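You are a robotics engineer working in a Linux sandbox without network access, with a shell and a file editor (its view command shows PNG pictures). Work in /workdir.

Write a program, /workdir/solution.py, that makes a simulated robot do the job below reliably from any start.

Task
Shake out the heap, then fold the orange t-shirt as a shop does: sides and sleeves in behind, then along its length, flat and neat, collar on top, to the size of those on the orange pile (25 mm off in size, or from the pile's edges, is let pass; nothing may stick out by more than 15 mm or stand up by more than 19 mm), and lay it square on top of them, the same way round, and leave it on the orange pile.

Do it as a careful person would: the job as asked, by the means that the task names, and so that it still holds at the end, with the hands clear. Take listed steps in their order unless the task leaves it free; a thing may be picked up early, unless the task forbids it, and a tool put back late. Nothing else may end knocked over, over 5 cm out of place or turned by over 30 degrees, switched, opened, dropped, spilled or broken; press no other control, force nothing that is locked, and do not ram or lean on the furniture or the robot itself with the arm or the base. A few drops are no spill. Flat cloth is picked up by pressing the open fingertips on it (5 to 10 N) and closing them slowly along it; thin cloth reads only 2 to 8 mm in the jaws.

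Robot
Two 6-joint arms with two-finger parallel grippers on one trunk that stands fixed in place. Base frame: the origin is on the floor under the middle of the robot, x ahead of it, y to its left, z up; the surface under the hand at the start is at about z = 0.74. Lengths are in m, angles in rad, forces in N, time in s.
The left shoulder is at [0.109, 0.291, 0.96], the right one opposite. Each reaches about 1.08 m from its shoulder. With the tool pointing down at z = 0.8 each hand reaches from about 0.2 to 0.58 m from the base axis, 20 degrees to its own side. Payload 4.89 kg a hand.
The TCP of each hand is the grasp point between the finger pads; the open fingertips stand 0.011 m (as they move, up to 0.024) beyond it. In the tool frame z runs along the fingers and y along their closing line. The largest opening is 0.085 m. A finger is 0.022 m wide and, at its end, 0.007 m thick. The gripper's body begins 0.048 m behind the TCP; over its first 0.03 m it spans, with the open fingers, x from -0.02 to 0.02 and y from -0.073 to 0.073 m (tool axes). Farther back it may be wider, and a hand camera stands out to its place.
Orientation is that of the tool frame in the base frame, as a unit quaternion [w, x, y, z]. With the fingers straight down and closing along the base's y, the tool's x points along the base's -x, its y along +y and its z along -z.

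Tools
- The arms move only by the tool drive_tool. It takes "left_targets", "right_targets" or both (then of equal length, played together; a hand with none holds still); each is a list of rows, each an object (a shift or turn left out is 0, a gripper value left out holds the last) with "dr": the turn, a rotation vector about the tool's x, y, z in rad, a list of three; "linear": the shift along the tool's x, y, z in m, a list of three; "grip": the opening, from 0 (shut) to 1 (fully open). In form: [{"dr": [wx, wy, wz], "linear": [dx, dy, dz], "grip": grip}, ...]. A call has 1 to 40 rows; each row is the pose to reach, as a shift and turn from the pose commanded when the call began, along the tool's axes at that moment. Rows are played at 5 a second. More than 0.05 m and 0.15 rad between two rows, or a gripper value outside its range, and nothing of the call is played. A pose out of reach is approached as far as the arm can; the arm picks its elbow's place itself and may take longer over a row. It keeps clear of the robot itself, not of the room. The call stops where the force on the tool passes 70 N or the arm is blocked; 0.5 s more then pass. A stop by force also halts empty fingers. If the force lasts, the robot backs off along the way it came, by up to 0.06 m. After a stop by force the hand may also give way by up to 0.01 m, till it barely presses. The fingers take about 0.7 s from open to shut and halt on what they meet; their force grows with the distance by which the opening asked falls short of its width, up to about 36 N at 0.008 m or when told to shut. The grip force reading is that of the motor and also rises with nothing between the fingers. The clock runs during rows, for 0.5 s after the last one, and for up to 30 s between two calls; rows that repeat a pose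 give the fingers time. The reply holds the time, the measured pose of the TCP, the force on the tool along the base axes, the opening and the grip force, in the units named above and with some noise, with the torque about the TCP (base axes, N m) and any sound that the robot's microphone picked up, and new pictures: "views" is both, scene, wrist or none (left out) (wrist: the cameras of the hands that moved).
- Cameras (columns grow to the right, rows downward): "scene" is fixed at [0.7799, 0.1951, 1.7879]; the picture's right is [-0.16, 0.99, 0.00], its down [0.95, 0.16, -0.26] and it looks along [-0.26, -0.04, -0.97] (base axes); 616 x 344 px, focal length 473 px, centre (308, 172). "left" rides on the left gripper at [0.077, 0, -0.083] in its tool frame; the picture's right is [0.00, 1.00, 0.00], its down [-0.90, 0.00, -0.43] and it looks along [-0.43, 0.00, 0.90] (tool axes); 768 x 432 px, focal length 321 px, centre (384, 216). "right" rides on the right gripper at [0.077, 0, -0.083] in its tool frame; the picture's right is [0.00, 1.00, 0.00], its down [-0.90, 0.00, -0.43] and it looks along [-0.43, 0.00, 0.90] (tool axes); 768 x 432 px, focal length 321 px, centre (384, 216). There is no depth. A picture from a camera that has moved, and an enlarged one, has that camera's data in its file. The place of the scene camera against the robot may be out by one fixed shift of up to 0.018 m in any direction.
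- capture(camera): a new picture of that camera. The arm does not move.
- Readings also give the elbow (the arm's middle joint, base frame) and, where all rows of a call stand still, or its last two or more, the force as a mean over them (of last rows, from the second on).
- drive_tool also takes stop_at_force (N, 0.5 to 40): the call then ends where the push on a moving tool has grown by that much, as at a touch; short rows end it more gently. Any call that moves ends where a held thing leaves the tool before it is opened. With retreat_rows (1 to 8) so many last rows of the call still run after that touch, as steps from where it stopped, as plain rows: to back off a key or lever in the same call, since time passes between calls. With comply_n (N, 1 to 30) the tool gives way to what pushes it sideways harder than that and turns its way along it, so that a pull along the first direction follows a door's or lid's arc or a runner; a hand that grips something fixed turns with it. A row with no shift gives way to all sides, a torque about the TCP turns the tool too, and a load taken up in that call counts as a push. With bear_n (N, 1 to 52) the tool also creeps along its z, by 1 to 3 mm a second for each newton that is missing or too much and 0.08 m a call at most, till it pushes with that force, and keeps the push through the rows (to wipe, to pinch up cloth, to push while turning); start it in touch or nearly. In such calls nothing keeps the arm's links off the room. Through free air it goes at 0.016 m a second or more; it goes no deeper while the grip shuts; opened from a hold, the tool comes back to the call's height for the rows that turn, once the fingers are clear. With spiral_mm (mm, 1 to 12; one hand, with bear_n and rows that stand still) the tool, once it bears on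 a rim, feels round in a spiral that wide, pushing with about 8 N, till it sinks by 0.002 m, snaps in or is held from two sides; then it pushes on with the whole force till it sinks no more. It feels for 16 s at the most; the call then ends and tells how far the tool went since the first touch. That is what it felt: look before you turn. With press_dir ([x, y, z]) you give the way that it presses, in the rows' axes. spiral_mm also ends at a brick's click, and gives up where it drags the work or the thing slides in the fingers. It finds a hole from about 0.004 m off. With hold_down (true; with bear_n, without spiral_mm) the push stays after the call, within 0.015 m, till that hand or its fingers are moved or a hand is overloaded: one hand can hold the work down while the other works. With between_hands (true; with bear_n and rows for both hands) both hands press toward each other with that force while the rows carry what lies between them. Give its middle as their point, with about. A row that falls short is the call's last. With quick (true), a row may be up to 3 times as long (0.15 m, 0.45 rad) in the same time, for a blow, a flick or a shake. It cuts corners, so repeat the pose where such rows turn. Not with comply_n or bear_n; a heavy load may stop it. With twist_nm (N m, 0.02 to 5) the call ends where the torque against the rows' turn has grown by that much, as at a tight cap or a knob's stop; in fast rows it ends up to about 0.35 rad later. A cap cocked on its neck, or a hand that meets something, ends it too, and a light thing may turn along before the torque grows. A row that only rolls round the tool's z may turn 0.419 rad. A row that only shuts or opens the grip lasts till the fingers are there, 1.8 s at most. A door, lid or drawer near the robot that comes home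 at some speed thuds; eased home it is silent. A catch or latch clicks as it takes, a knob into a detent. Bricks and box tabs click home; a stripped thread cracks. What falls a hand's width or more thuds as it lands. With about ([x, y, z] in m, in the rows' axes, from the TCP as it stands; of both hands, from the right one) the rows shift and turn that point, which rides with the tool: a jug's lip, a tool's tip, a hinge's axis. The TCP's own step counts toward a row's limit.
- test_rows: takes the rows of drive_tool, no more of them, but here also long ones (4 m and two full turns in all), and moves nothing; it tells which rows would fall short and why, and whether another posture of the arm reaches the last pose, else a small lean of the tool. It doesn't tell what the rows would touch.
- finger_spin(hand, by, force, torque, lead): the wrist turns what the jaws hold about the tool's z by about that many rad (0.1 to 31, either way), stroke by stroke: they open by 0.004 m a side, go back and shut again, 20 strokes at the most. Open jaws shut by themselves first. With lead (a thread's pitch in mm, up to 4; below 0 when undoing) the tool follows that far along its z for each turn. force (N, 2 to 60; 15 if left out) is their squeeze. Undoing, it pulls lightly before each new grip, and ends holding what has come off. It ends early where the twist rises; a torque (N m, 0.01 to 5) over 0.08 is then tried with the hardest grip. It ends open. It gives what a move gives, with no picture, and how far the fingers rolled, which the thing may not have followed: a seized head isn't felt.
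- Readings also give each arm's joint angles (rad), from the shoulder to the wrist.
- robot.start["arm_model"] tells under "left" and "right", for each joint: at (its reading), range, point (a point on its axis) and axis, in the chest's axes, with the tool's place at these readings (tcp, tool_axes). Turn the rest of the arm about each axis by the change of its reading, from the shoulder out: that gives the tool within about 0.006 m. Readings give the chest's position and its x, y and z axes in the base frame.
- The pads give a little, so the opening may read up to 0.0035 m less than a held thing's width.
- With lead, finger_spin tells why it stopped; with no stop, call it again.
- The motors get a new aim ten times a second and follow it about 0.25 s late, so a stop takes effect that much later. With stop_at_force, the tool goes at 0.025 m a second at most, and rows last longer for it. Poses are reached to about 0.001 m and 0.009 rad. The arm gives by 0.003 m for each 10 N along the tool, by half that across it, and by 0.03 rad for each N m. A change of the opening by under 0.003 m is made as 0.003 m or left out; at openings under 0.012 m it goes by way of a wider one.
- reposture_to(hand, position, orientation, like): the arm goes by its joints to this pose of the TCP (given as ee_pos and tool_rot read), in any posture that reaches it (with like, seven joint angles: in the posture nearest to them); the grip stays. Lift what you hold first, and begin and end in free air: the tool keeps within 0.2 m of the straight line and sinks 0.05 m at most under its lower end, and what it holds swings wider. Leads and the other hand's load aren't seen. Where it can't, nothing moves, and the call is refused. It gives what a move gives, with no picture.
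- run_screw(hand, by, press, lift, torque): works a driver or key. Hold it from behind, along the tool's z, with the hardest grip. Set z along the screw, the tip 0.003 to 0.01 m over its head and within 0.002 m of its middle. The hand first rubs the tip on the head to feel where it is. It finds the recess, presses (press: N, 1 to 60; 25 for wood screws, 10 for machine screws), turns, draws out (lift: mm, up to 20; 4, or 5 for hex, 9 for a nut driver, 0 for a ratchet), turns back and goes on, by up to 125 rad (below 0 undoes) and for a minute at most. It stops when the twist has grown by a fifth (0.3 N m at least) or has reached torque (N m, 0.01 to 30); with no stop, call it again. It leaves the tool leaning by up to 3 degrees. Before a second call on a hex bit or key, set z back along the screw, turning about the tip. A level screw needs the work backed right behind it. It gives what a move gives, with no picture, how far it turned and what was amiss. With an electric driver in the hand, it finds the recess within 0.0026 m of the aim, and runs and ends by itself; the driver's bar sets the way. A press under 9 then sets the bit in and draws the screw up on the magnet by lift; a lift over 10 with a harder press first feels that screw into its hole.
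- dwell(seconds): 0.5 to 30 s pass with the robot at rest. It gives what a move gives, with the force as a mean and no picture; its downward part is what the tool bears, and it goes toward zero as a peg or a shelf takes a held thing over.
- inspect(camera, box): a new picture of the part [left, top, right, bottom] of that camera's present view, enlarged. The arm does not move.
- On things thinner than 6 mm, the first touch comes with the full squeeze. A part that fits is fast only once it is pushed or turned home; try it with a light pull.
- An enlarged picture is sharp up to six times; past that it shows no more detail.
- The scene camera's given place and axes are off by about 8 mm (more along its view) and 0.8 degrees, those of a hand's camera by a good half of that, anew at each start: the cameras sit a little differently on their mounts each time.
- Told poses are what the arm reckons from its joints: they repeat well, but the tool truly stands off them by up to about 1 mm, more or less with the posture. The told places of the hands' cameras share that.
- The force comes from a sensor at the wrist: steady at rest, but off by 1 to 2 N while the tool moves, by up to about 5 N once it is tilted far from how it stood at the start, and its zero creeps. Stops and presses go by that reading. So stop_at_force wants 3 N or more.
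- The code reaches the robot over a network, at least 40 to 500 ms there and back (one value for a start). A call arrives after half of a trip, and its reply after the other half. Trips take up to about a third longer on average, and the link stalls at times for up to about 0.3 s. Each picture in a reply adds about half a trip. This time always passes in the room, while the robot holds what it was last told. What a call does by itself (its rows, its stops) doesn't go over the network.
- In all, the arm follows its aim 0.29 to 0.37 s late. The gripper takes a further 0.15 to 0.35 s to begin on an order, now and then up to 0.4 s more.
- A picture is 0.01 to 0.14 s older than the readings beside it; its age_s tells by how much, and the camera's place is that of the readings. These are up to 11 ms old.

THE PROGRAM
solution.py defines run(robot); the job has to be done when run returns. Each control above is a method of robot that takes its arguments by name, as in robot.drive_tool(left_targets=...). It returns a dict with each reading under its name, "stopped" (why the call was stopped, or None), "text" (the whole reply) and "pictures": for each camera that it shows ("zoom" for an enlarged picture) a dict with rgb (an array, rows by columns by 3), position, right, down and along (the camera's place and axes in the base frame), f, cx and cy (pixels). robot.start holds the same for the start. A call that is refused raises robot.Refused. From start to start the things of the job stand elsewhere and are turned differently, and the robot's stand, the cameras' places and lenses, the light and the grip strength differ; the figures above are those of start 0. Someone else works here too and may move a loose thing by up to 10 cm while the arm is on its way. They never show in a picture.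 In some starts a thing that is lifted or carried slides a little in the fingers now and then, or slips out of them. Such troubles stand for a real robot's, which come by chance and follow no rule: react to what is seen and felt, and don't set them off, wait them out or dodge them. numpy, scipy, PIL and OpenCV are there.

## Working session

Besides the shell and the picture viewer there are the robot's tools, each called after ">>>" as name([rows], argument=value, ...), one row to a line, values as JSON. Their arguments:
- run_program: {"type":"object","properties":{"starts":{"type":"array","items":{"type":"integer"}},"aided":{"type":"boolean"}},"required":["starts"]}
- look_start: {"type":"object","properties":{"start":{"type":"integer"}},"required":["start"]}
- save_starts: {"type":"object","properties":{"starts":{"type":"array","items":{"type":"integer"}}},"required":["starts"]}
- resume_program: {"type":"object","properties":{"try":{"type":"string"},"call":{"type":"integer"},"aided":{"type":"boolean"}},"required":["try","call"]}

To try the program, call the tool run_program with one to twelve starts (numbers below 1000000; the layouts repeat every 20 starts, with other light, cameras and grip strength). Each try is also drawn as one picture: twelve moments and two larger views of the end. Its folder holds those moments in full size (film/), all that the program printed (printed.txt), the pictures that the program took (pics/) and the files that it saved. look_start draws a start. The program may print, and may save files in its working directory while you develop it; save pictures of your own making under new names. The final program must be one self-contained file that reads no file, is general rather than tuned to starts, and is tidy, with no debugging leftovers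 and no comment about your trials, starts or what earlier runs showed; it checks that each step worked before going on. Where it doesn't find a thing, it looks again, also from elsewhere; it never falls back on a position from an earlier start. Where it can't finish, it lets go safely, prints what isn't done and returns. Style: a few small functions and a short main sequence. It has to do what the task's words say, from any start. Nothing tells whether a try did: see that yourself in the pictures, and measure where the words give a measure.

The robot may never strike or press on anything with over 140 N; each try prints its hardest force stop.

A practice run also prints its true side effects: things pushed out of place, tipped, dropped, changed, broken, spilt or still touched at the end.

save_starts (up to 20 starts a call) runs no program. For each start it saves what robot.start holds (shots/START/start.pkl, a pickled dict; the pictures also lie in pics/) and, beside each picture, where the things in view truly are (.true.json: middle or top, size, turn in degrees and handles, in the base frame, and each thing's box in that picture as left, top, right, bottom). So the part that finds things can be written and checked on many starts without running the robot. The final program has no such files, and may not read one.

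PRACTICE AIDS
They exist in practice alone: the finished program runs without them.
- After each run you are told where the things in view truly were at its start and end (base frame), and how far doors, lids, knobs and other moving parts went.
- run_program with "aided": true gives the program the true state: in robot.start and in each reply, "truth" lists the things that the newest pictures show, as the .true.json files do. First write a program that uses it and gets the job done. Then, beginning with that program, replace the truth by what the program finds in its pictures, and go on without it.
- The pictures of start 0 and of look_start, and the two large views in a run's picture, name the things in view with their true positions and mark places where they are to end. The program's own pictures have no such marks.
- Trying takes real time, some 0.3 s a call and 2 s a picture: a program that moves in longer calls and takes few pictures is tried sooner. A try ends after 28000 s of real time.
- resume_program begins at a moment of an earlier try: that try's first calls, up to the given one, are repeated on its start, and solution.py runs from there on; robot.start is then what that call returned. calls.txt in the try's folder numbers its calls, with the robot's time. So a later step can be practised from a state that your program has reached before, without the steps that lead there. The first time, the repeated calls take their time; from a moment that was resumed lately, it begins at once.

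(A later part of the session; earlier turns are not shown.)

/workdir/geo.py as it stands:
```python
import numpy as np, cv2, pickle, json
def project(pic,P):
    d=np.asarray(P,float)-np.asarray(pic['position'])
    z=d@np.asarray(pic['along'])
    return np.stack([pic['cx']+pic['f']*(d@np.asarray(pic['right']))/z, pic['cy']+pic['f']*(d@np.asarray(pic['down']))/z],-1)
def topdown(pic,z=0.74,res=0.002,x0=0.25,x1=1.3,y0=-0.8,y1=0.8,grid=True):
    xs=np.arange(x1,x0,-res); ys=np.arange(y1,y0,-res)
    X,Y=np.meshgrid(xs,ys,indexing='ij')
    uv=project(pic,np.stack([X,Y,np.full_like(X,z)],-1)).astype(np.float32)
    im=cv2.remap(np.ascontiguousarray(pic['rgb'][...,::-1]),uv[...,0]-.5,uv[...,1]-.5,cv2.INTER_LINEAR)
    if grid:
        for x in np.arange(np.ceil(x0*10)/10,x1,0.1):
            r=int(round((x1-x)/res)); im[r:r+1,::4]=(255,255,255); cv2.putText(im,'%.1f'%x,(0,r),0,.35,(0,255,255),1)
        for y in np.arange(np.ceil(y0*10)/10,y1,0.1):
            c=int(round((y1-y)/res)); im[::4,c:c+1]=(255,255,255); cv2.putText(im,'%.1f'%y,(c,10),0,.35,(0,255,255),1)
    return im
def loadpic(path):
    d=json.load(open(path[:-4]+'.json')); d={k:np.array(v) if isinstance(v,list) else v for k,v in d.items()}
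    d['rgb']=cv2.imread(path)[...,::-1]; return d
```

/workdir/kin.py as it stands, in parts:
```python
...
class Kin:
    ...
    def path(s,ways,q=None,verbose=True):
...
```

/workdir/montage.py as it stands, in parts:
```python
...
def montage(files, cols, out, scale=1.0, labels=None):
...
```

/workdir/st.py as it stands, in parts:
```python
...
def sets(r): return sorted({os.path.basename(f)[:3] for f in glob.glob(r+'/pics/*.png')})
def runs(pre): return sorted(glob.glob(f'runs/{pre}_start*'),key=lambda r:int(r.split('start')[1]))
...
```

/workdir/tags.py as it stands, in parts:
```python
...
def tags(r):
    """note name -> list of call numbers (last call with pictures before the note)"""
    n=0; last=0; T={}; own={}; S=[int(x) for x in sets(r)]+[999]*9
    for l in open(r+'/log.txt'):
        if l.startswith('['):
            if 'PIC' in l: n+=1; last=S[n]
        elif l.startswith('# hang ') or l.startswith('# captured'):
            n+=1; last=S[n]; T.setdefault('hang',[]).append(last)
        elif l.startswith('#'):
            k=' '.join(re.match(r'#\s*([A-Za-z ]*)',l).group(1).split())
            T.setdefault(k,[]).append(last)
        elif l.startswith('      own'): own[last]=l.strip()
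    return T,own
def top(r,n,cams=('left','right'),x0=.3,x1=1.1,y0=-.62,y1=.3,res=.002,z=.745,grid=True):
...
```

View /workdir/v/a.png

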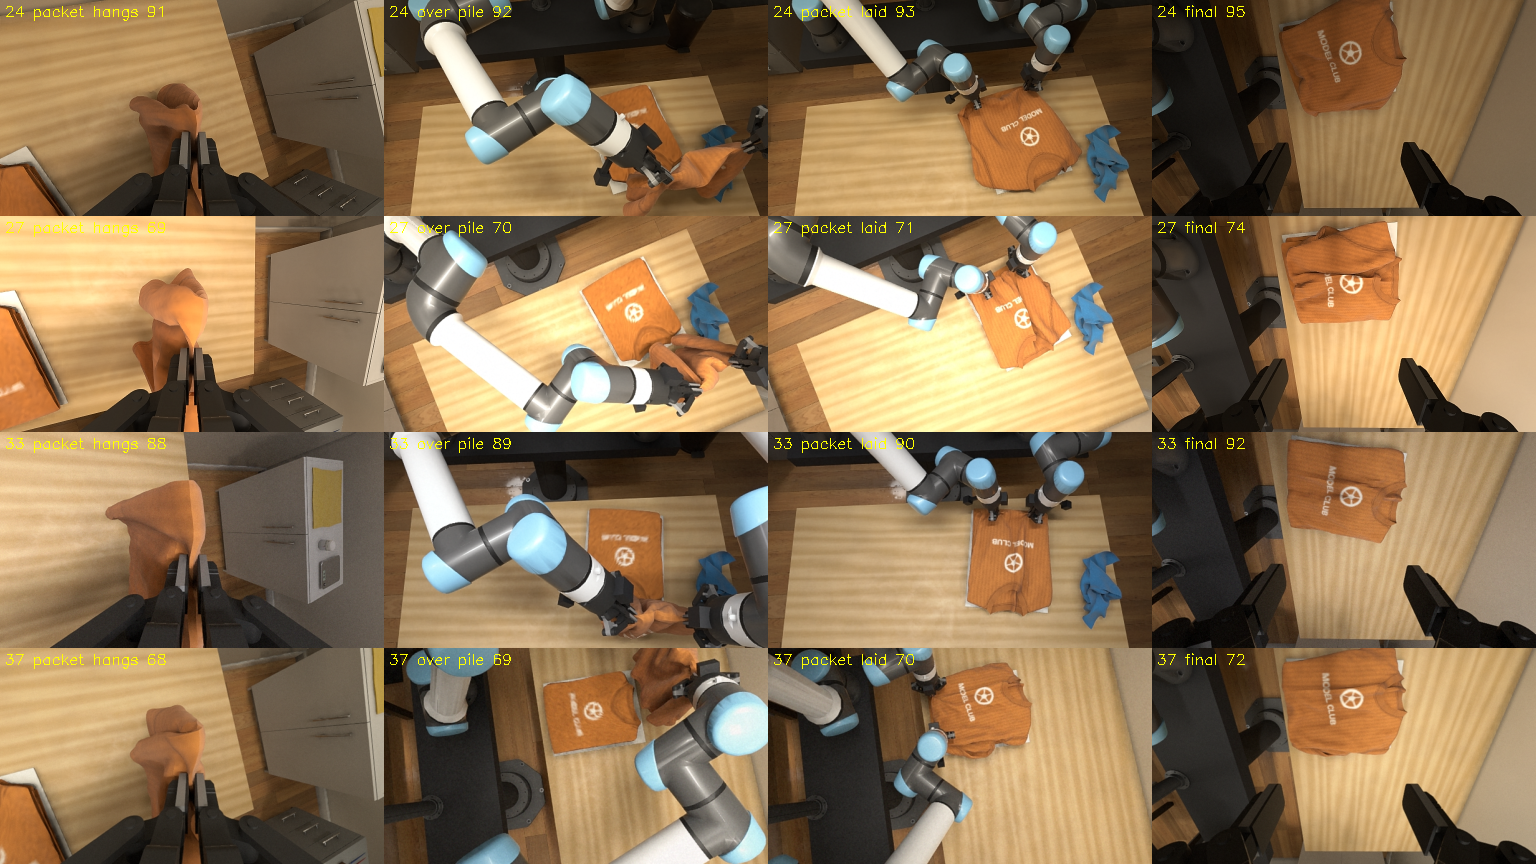

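```bash
cd /workdir; cat > fin.py <<'E'
import sys
from tags import *
ims=[];lab=[]
for r in runs(sys.argv[1]):
    s=r.split('start')[1]
    if len(sys.argv)>2 and s not in sys.argv[2].split(','): continue
    T,own=tags(r)
    if 'final' not in T: continue
    n=T['final'][-1]; m=int(sets(r)[-1])
    pl=[l for l in open(r+'/log.txt') if l.startswith('# pile')][0].replace('[',' ').replace(']',' ').split()
    c=np.array(pl[2:4],float); a=np.radians(float(pl[4])+270)
    res=.0012; x1,y1=c+.26
    im=top(r,n,cams=('left',),x0=x1-.52,x1=x1,y0=y1-.52,y1=y1,res=res,z=.80,grid=False)
    ax=np.array([[np.sin(a),-np.cos(a)],[np.cos(a),np.sin(a)]])
    for mg,col in((0,(0,255,0)),(.025,(255,255,0))):
        box=c+np.array([[1,1],[1,-1],[-1,-1],[-1,1]])*[.143+mg,.186+mg]@ax
        cv2.polylines(im,[np.int32(np.stack([(y1-box[:,1])/res,(x1-box[:,0])/res],1))],True,col,1)
    side=cv2.imread(f'{r}/pics/{m:03d}_right.png')[::-1,::-1]; side=cv2.resize(side[130:330,170:600],(433,200))
    obl=cv2.resize(cv2.imread(f'{r}/pics/{m:03d}_left.png')[:380,130:640],(433,322))
    ims.append(np.vstack([im[:433,:433],side,obl])); lab.append(s+' top '+own.get(n,'top ?').split('top')[-1].split()[0])
montage(ims,4,'v/a.png',labels=lab)
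E
python fin.py 008
```

```text
(no output)
```

View /workdir/v/a.png

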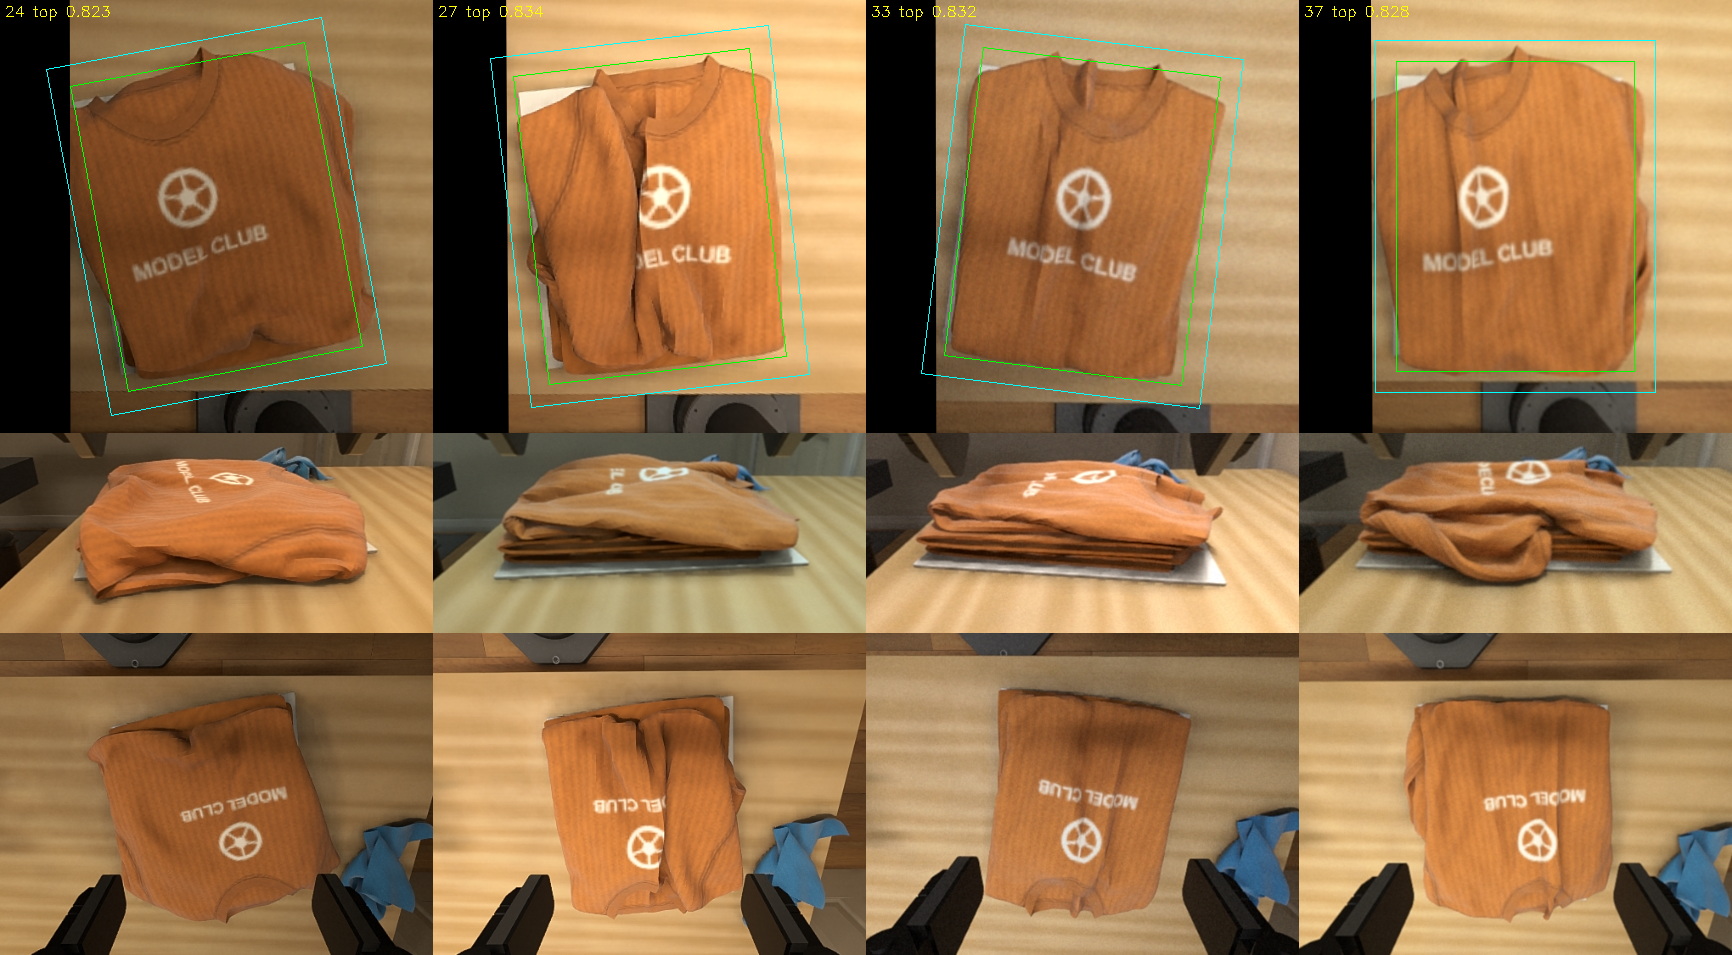

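```bash
cd /workdir; for r in runs/006_start*; do echo $r $(ls $r/pics/*.png | wc -l); done; grep '^#' runs/006_start24/log.txt | cut -c1-150 | head -60; sed -n '/^def run/,$p' runs/006_start24/solution.py | head -120
```

```text
runs/006_start11 75
runs/006_start13 67
runs/006_start15 75
runs/006_start16 67
runs/006_start17 67
runs/006_start24 75
runs/006_start27 67
runs/006_start31 75
runs/006_start33 67
runs/006_start4 67
runs/006_start44 75
runs/006_start7 25
def run(robot):
    import traceback
    try: main(robot)
    except Exception:
        note(traceback.format_exc()); print(traceback.format_exc()[-200:])
```

View /workdir/runs/006_start24/film.png

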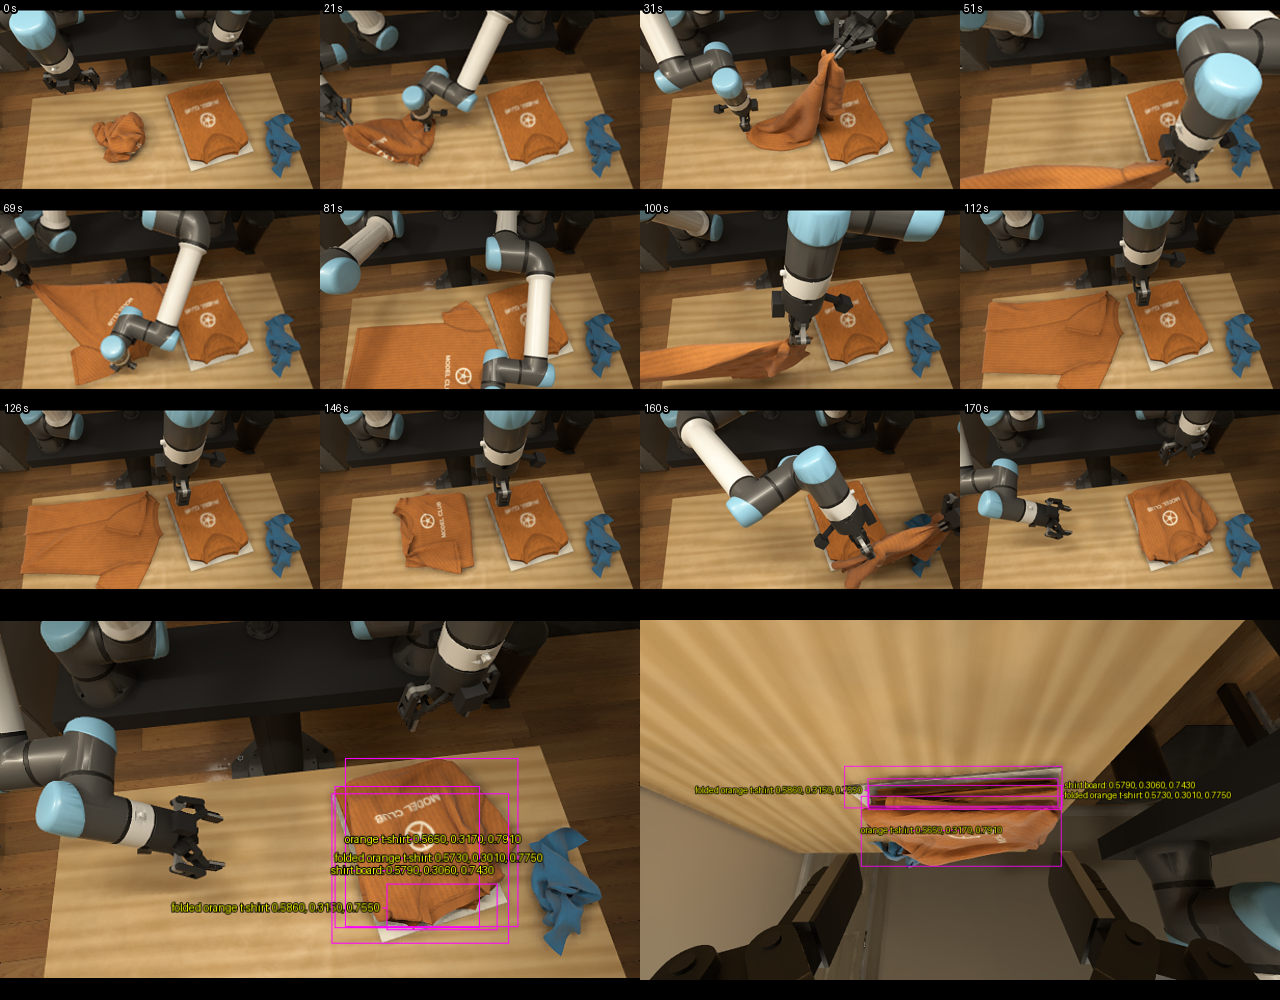

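```bash
cd /workdir; sed -n '/^def main/,/^def run/p' runs/006_start24/solution.py | head -150; python - <<'E'
from tags import *
for r in runs('006'): print(r[-3:], sets(r))
E
```

```text
def main(robot):
    g = Rig(robot)
    k = int(round(robot.start["left_ee_pos"][0] * 1e4 + robot.start["pictures"]["scene"]["position"][0] * 1e4))
    variant = (k // 3) % 2; note("variant", variant)
    thr = {c: thr_of(robot, c) for c in ("left", "right", "scene")}
    heap = g.truth(robot.start)["centre"]
    pile = [t for t in robot.start["truth"] if t["name"] == "folded orange t-shirt"]; pile = max(pile, key=lambda t: t["centre"][2])
    pc, pa = np.array(pile["centre"][:2]), np.radians(pile["yaw"] + 90)
    edge = lambda x: pc[1] - 0.155 / np.cos(pa) + (x - pc[0]) * np.tan(pa)
    g.move(right=[([heap[0], heap[1], 0.95], aim(0.8, 0), 0.7), ([heap[0], heap[1], 0.81], None)] + [(None, None, 0.0)] * 5); g.log("down")
    hang_and_catch(g, "right", thr, True, 0.45)
    for n in range(2):
        L = hang_and_catch(g, "left", thr, False, 0.45)
        if L > 0.69: break
        if n == 1: note("not diagonal"); return
        hang_and_catch(g, "right", thr, False, 0.45)
    D = L - 0.045
    yl = min(edge(0.6), 0.15) + 0.03
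    lay(g, D, 0.48, 0.82, 0.31, yl - D / 2, 0.84, True)
    release(g, ["left"]); look(g, ["left"])
    K_ = keys(g); hem = int(np.argmin(np.linalg.norm(K_[:4] - g.pos("right")[:2], axis=1)))
    if MOCK: hem = robot.mock; expect(g, [.67, yl - .13], np.radians(-132), hem == 1)
    if hem > 1: note("hem is not in the right hand"); release(g, ["right"]); look(g); return
    s = np.sign(KEYS[hem, 0])
    M, t = fit(g, [hem, 3 - hem, 4]); up = np.linalg.det(M) > 0
    p = M @ [s * 0.18, 0.078] + t
    pinch2(g, {"left": (p, radial("left", p) + np.pi / 2, np.zeros(2))}, 0.45)
    D = 0.575; yc = -0.51 + D / 2
    if up: lay(g, D, 0.56, 0.40, 0.925, yc, 0.79, True)
    else: lay(g, D, 0.56, 0.98, 0.49, yc, 0.83, True)
    release(g); look(g)
    expect(g, [.72, .135], -np.pi / 2, True)
    M, t = fit(g, [0, 1, 4]); s = np.sign(M[0, 0]); K_ = keys(g)
    far = 0 if s > 0 else 1
    hemdir = unit(K_[1 - far] - K_[far])
    pR = K_[far] + hemdir * 0.099 - M[:, 1] * 0.02
    pL = K_[4] + M @ [s * 0.143, 0.043]
    if np.linalg.det(M) < 0 or pR[1] < -0.535 or max(pL[0], pR[0]) > 0.98: note("bad lay", pL, pR); return
    psi = np.arctan2(*(pL - pR)[::-1]) - np.pi / 2
    pinch2(g, {"left": (pL, psi, np.zeros(2)), "right": (pR, psi, np.zeros(2))})
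    D = span(g) + 0.003
    yt = min(min(edge(0.42), edge(0.72)) - 0.005, 0.135)
    lay(g, D, 0.51, 0.92, 0.385, yt - 0.06 - D / 2, 0.772)
    xA = mid(g)[0] - 0.012
    release(g); look(g)
    expect(g, [.516, yt], -np.pi / 2, False)
    K_ = keys(g); far = int(np.argmax(K_[:2, 0])); tip, cor = K_[3 - far], K_[far]
    xB = xA + 0.286
    pL = tip + [-0.028, -0.012]; pR = np.array([cor[0] - 0.021, max(cor[1] + 0.02, -0.52)])
    note("fold B", xA, tip, cor)
    sh = np.array([-0.018, 0])
    pinch2(g, {"left": (pL, 0.0, sh), "right": (pR, 0.0, sh)})
    P0 = {h: g.pos(h) for h in HANDS}; ws = []
    for a in np.linspace(0, np.pi, 11)[1:]:
        ws.append({h: pose(h, [xB + 0.003 + (P0[h][0] - xB - 0.003) * np.cos(a), P0[h][1]], 0.768 + 0.01 * a / np.pi + 0.55 * (P0[h][0] - xB) * np.sin(a), 0.0, 0.805) for h in HANDS})
    g.move(**ways(ws), step=0.049, views="both"); g.log("folded B")
    release(g); look(g)
    expect(g, [.516, yt], -np.pi / 2, False)
    neck = keys(g)[4]; c = np.array([xA + 0.143, neck[1] + 0.017 - 0.06])
    sh = np.array([0, -0.022]); D = 0.24
    pinch2(g, {"left": (c + [D / 2, 0], -np.pi / 2, sh), "right": (c - [D / 2, 0], -np.pi / 2, sh)}, 0.52)
    c = mid(g); ve = 0.08; ell = 0.66 - ve; ptop = 0.787
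    A = lambda a: pc + vec(pa) * (a - 0.186)
    if variant == 0:
        g.move(**ways([pair(c + [0, -0.02], D, TABLE + 0.3, -np.pi / 2), pair(c + [0, -0.1], D, ptop + ell + 0.03, -np.pi / 2)]), step=0.049, views="both"); g.log("strip hangs")
        g.move(**ways([pair((c + A(.29)) / 2, D, ptop + ell + 0.03, -np.pi / 4), pair(A(0.29), D, ptop + ell + 0.03, pa)]), step=0.049, hold=2, views="both"); g.log("over pile")
        ws = [pair(A(a), D, ptop + 0.022 + z, pa) for a, z in ((0.29, ell - 0.01), (0.24, ell - 0.05), (0.12, ell - 0.16), (-0.02, 0.295))]
        g.move(**ways(ws), step=0.04, views="both"); g.log("lower half laid")
        ws = [pair(A(a), D, ptop + 0.022 + z, pa) for a, z in ((0.03, 0.275), (0.15, 0.18), (0.24, 0.09), (0.372 - ve, 0.02))]
        g.move(**ways(ws), step=0.04, views="both"); g.log("upper half laid")
    else:
        ws = [pair(c + [0, dy], D, TABLE + z, -np.pi / 2) for dy, z in ((0.0, 0.1), (0.1, 0.24), (0.2, 0.29))]
        g.move(**ways(ws), step=0.049, views="both"); g.log("dragged")
        hem = keys(g)[:2, 1].mean() if not MOCK else c[1] - 0.25
        yf = hem + 0.28; note("hem", hem, "fold at", yf)
        ws = [pair([c[0], yf - a], D, TABLE + 0.022 + z, -np.pi / 2) for a, z in ((0.0, 0.28), (0.15, 0.18), (0.24, 0.09), (0.372 - ve, 0.02))]
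        g.move(**ways(ws), step=0.045, views="both"); g.log("folded along")
        release(g); look(g)
        c = np.array([c[0], yf - 0.028]); D = 0.23
        pinch2(g, {"left": (c + [D / 2, 0], -np.pi / 2, sh), "right": (c - [D / 2, 0], -np.pi / 2, sh)}, 0.55, base=TABLE + 0.012)
        c = mid(g); ell = 0.34
        g.move(**ways([pair(c + [0, -0.02], D, TABLE + 0.2, -np.pi / 2), pair(c + [0, -0.08], D, ptop + ell + 0.06, -np.pi / 2)]), step=0.049, views="both"); g.log("packet hangs")
        g.move(**ways([pair((c + A(.39)) / 2, D, ptop + ell + 0.06, -np.pi / 4), pair(A(0.385), D, ptop + ell + 0.06, pa)]), step=0.049, hold=2, views="both"); g.log("over pile")
        ws = [pair(A(a), D, ptop + 0.022 + z, pa) for a, z in ((0.385, ell), (0.33, ell - 0.04), (0.2, ell - 0.16), (0.08, 0.06), (0.03, 0.012))]
        g.move(**ways(ws), step=0.04, views="both"); g.log("packet laid")
    release(g)
    g.move(left=(np.r_[A(0.1), 1.15], down(pa), 1.0), right=(np.r_[A(0.2) - [0, 0.42], 0.95], aim(np.pi / 2, 0.7), 1.0), step=.1, turn=.3, quick=True, hold=2, views="both"); g.log("end")

def run(robot):
rt4 ['000', '004', '005', '007', '012', '013', '015', '017', '020', '022', '025', '027', '030', '032', '036', '038', '040', '042', '045', '047', '049', '052', '054', '055', '056', '057', '059']
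rt7 ['000', '004', '005', '007', '012', '013', '015', '017', '021', '023', '026', '028']
t11 ['000', '004', '005', '007', '012', '013', '015', '017', '021', '023', '026', '028', '032', '034', '038', '039', '041', '043', '046', '048', '050', '053', '055', '056', '058', '061', '063', '064', '065', '067']
t13 ['000', '004', '005', '007', '012', '013', '015', '017', '021', '023', '026', '028', '032', '034', '037', '039', '041', '043', '046', '048', '050', '053', '054', '055', '056', '057', '059']
t15 ['000', '004', '005', '007', '012', '013', '015', '017', '021', '023', '026', '028', '032', '034', '037', '039', '041', '043', '046', '048', '050', '053', '054', '055', '057', '060', '061', '062', '063', '065']
t16 ['000', '004', '005', '007', '012', '013', '015', '017', '020', '022', '025', '027', '031', '033', '036', '038', '040', '042', '045', '047', '049', '052', '054', '055', '056', '057', '059']
t17 ['000', '004', '005', '007', '012', '013', '015', '017', '021', '023', '026', '028', '031', '033', '036', '038', '040', '042', '045', '047', '049', '052', '054', '055', '056', '057', '059']
t24 ['000', '004', '005', '007', '012', '013', '015', '017', '021', '023', '026', '028', '031', '033', '037', '038', '040', '042', '045', '047', '049', '052', '053', '054', '056', '059', '060', '061', '062', '064']
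t27 ['000', '004', '005', '007', '012', '013', '015', '017', '021', '023', '026', '028', '032', '034', '037', '039', '041', '043', '046', '048', '050', '053', '054', '055', '056', '057', '059']
t31 ['000', '004', '005', '007', '012', '013', '015', '017', '021', '023', '026', '028', '032', '034', '037', '039', '041', '043', '046', '047', '049', '052', '053', '054', '056', '059', '060', '061', '062', '064']
t33 ['000', '004', '005', '007', '012', '013', '015', '017', '021', '023', '026', '028', '031', '033', '037', '039', '041', '043', '046', '048', '050', '053', '055', '056', '057', '058', '060']
t44 ['000', '004', '005', '007', '012', '013', '015', '017', '020', '022', '025', '027', '030', '032', '035', '037', '039', '041', '044', '045', '047', '050', '051', '052', '054', '057', '058', '059', '060', '062']
```

```bash
cd /workdir; python - <<'E'
from tags import *
ims=[];lab=[]
for s in (4,13,44,33):
    r=f'runs/006_start{s}'; S=sets(r)
    for k in (15,19,22,25) :
        if k>=len(S): continue
        n=int(S[k]); im=top(r,n,res=.002,y1=.3)
        ims.append(im); lab.append(f'{s} {n}')
montage(ims,4,'v/a.png',labels=lab,scale=.9)
E
```

```text
(no output)
```

View /workdir/v/a.png

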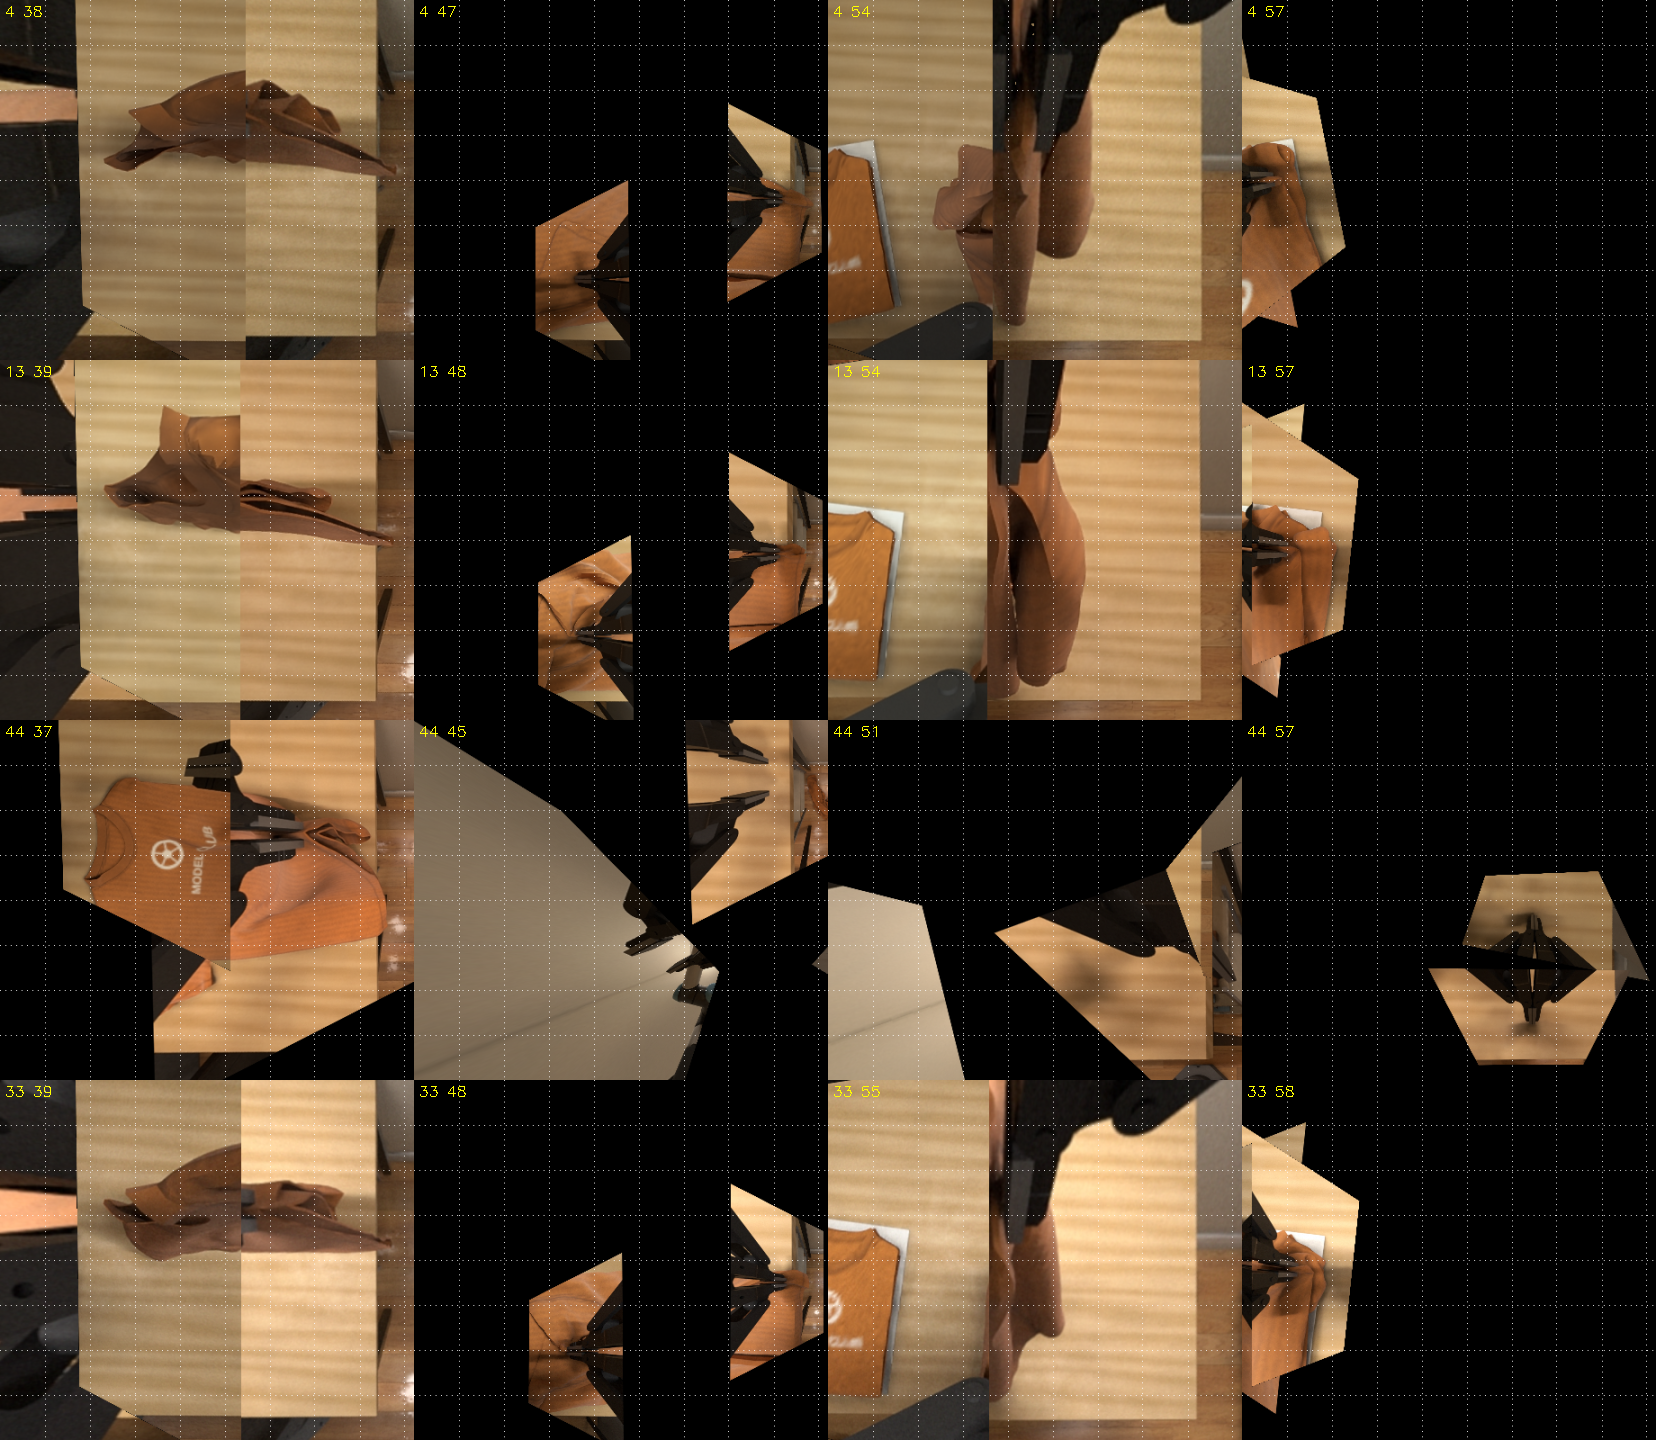

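```bash
cd /workdir; python - <<'E'
from tags import *
ims=[];lab=[]
for s in (4,13,44,33):
    r=f'runs/006_start{s}'; S=sets(r); got=[]
    for n in S:
        ok=True
        for c in ('left','right'):
            f=f'{r}/pics/{n}_{c}.json'
            if not os.path.exists(f): ok=False; break
            d=json.load(open(f))
        if not ok: continue
        if int(n)>38 and abs(d['position'][0]-.62)<.12 and d['position'][2]>1.2 and d['position'][1]<-.3: got.append(int(n))
    print(s,got)
    for n in got[:4]+[0]*(4-len(got)):
        ims.append(top(r,n,res=.0025,x1=1.0)); lab.append(f'{s} {n}')
montage(ims,4,'v/a.png',labels=lab)
E
```

```text
4 [42, 49]
13 [43, 50]
44 [41, 47, 54]
33 [43, 50]
```

View /workdir/v/a.png

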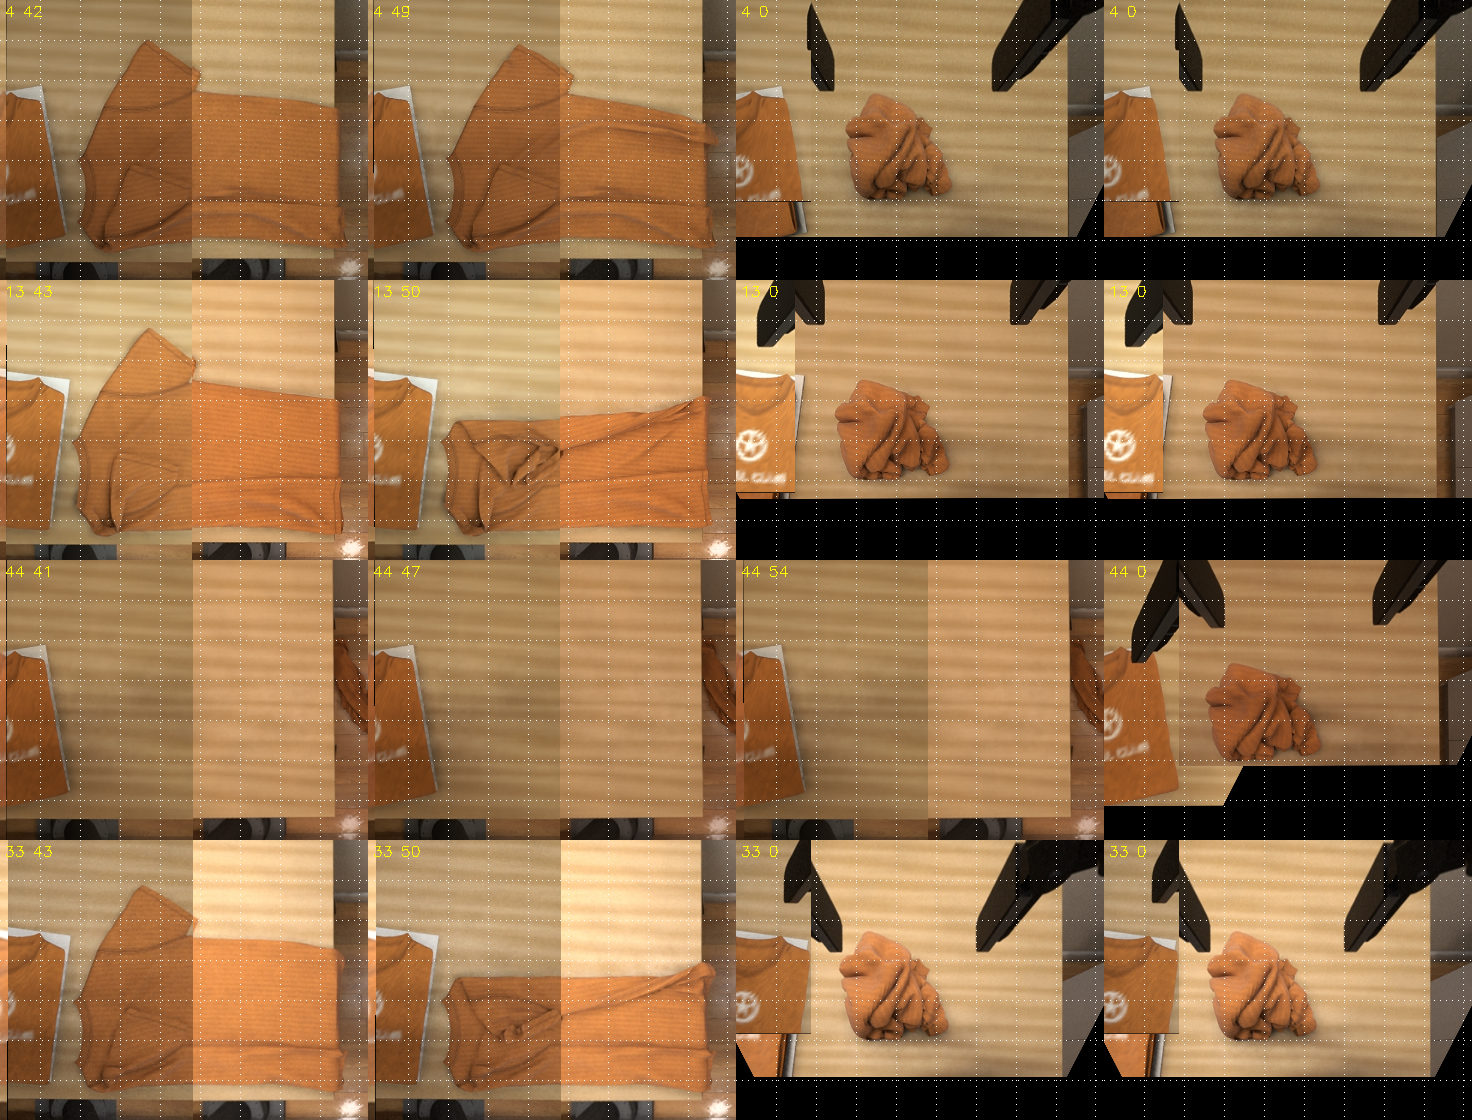

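```bash
cd /workdir; python tags.py 008 27,31,37,33 4 hanging:-1:scene:0.55 laid:-1:scene:0.55 page_up:0:scene:0.55 page_down:0:scene:0.55
```

```text
(no output)
```

View /workdir/v/a.png

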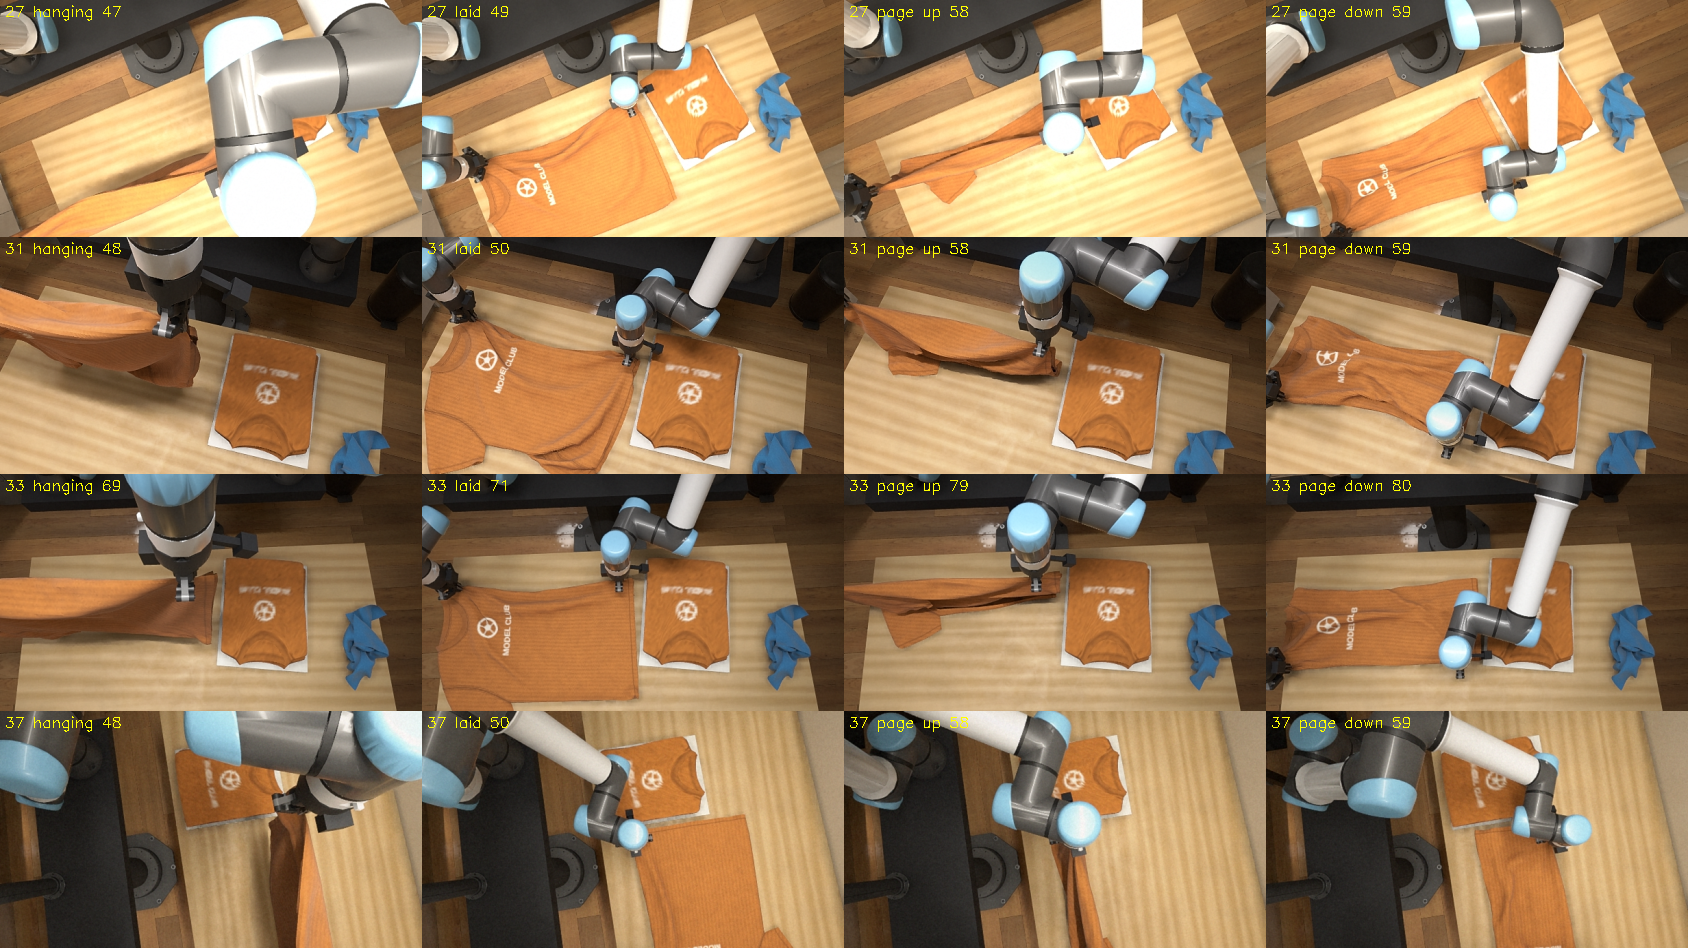

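```bash
cd /workdir; python tags.py 008 20,21,23,24,33,39 5 'diag:*:top:0.0025'
```

```text
(no output)
```

View /workdir/v/a.png

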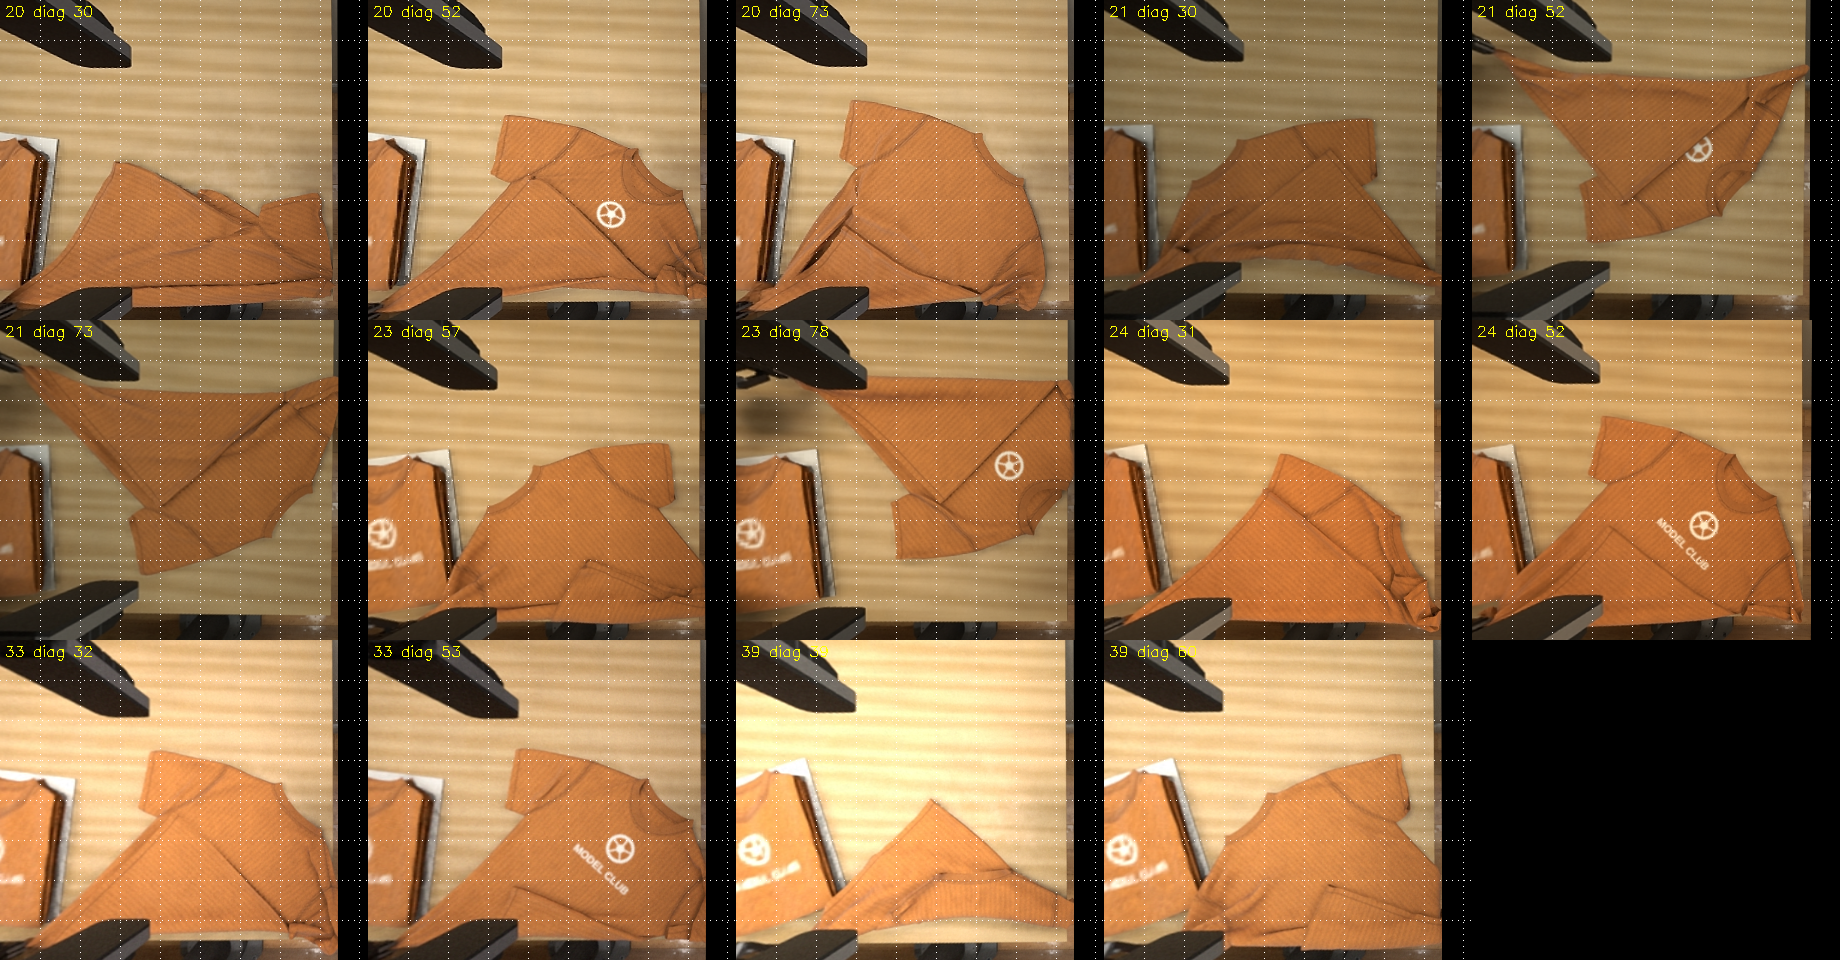

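```bash
cd /workdir; python - <<'E'
from tags import *
r='runs/008_start33'; m=int(sets(r)[-1])
a=cv2.imread(f'{r}/pics/{m:03d}_right.png')[::-1,::-1][140:300,210:560]
a=cv2.resize(a,None,fx=4,fy=4,interpolation=cv2.INTER_CUBIC)
b=cv2.imread(f'{r}/pics/{m:03d}_left.png')[30:370,210:560]
b=cv2.resize(b,None,fx=2.4,fy=2.4,interpolation=cv2.INTER_CUBIC)
M=np.zeros((a.shape[0]+b.shape[0],1400,3),np.uint8); M[:a.shape[0]]=a; M[a.shape[0]:,:b.shape[1]]=b
r='runs/008_start37'; T,_=tags(r); c=cv2.imread(f'{r}/pics/{T["laid"][-1]:03d}_left.png'); c=cv2.resize(c,(560,315)); M[640:955,840:]=c
c=cv2.imread(f'{r}/pics/{T["page down"][-1]:03d}_left.png'); c=cv2.resize(c,(560,315)); M[960:1275,840:]=c
cv2.imwrite('v/a.png',M)
E
```

```text
(no output)
```

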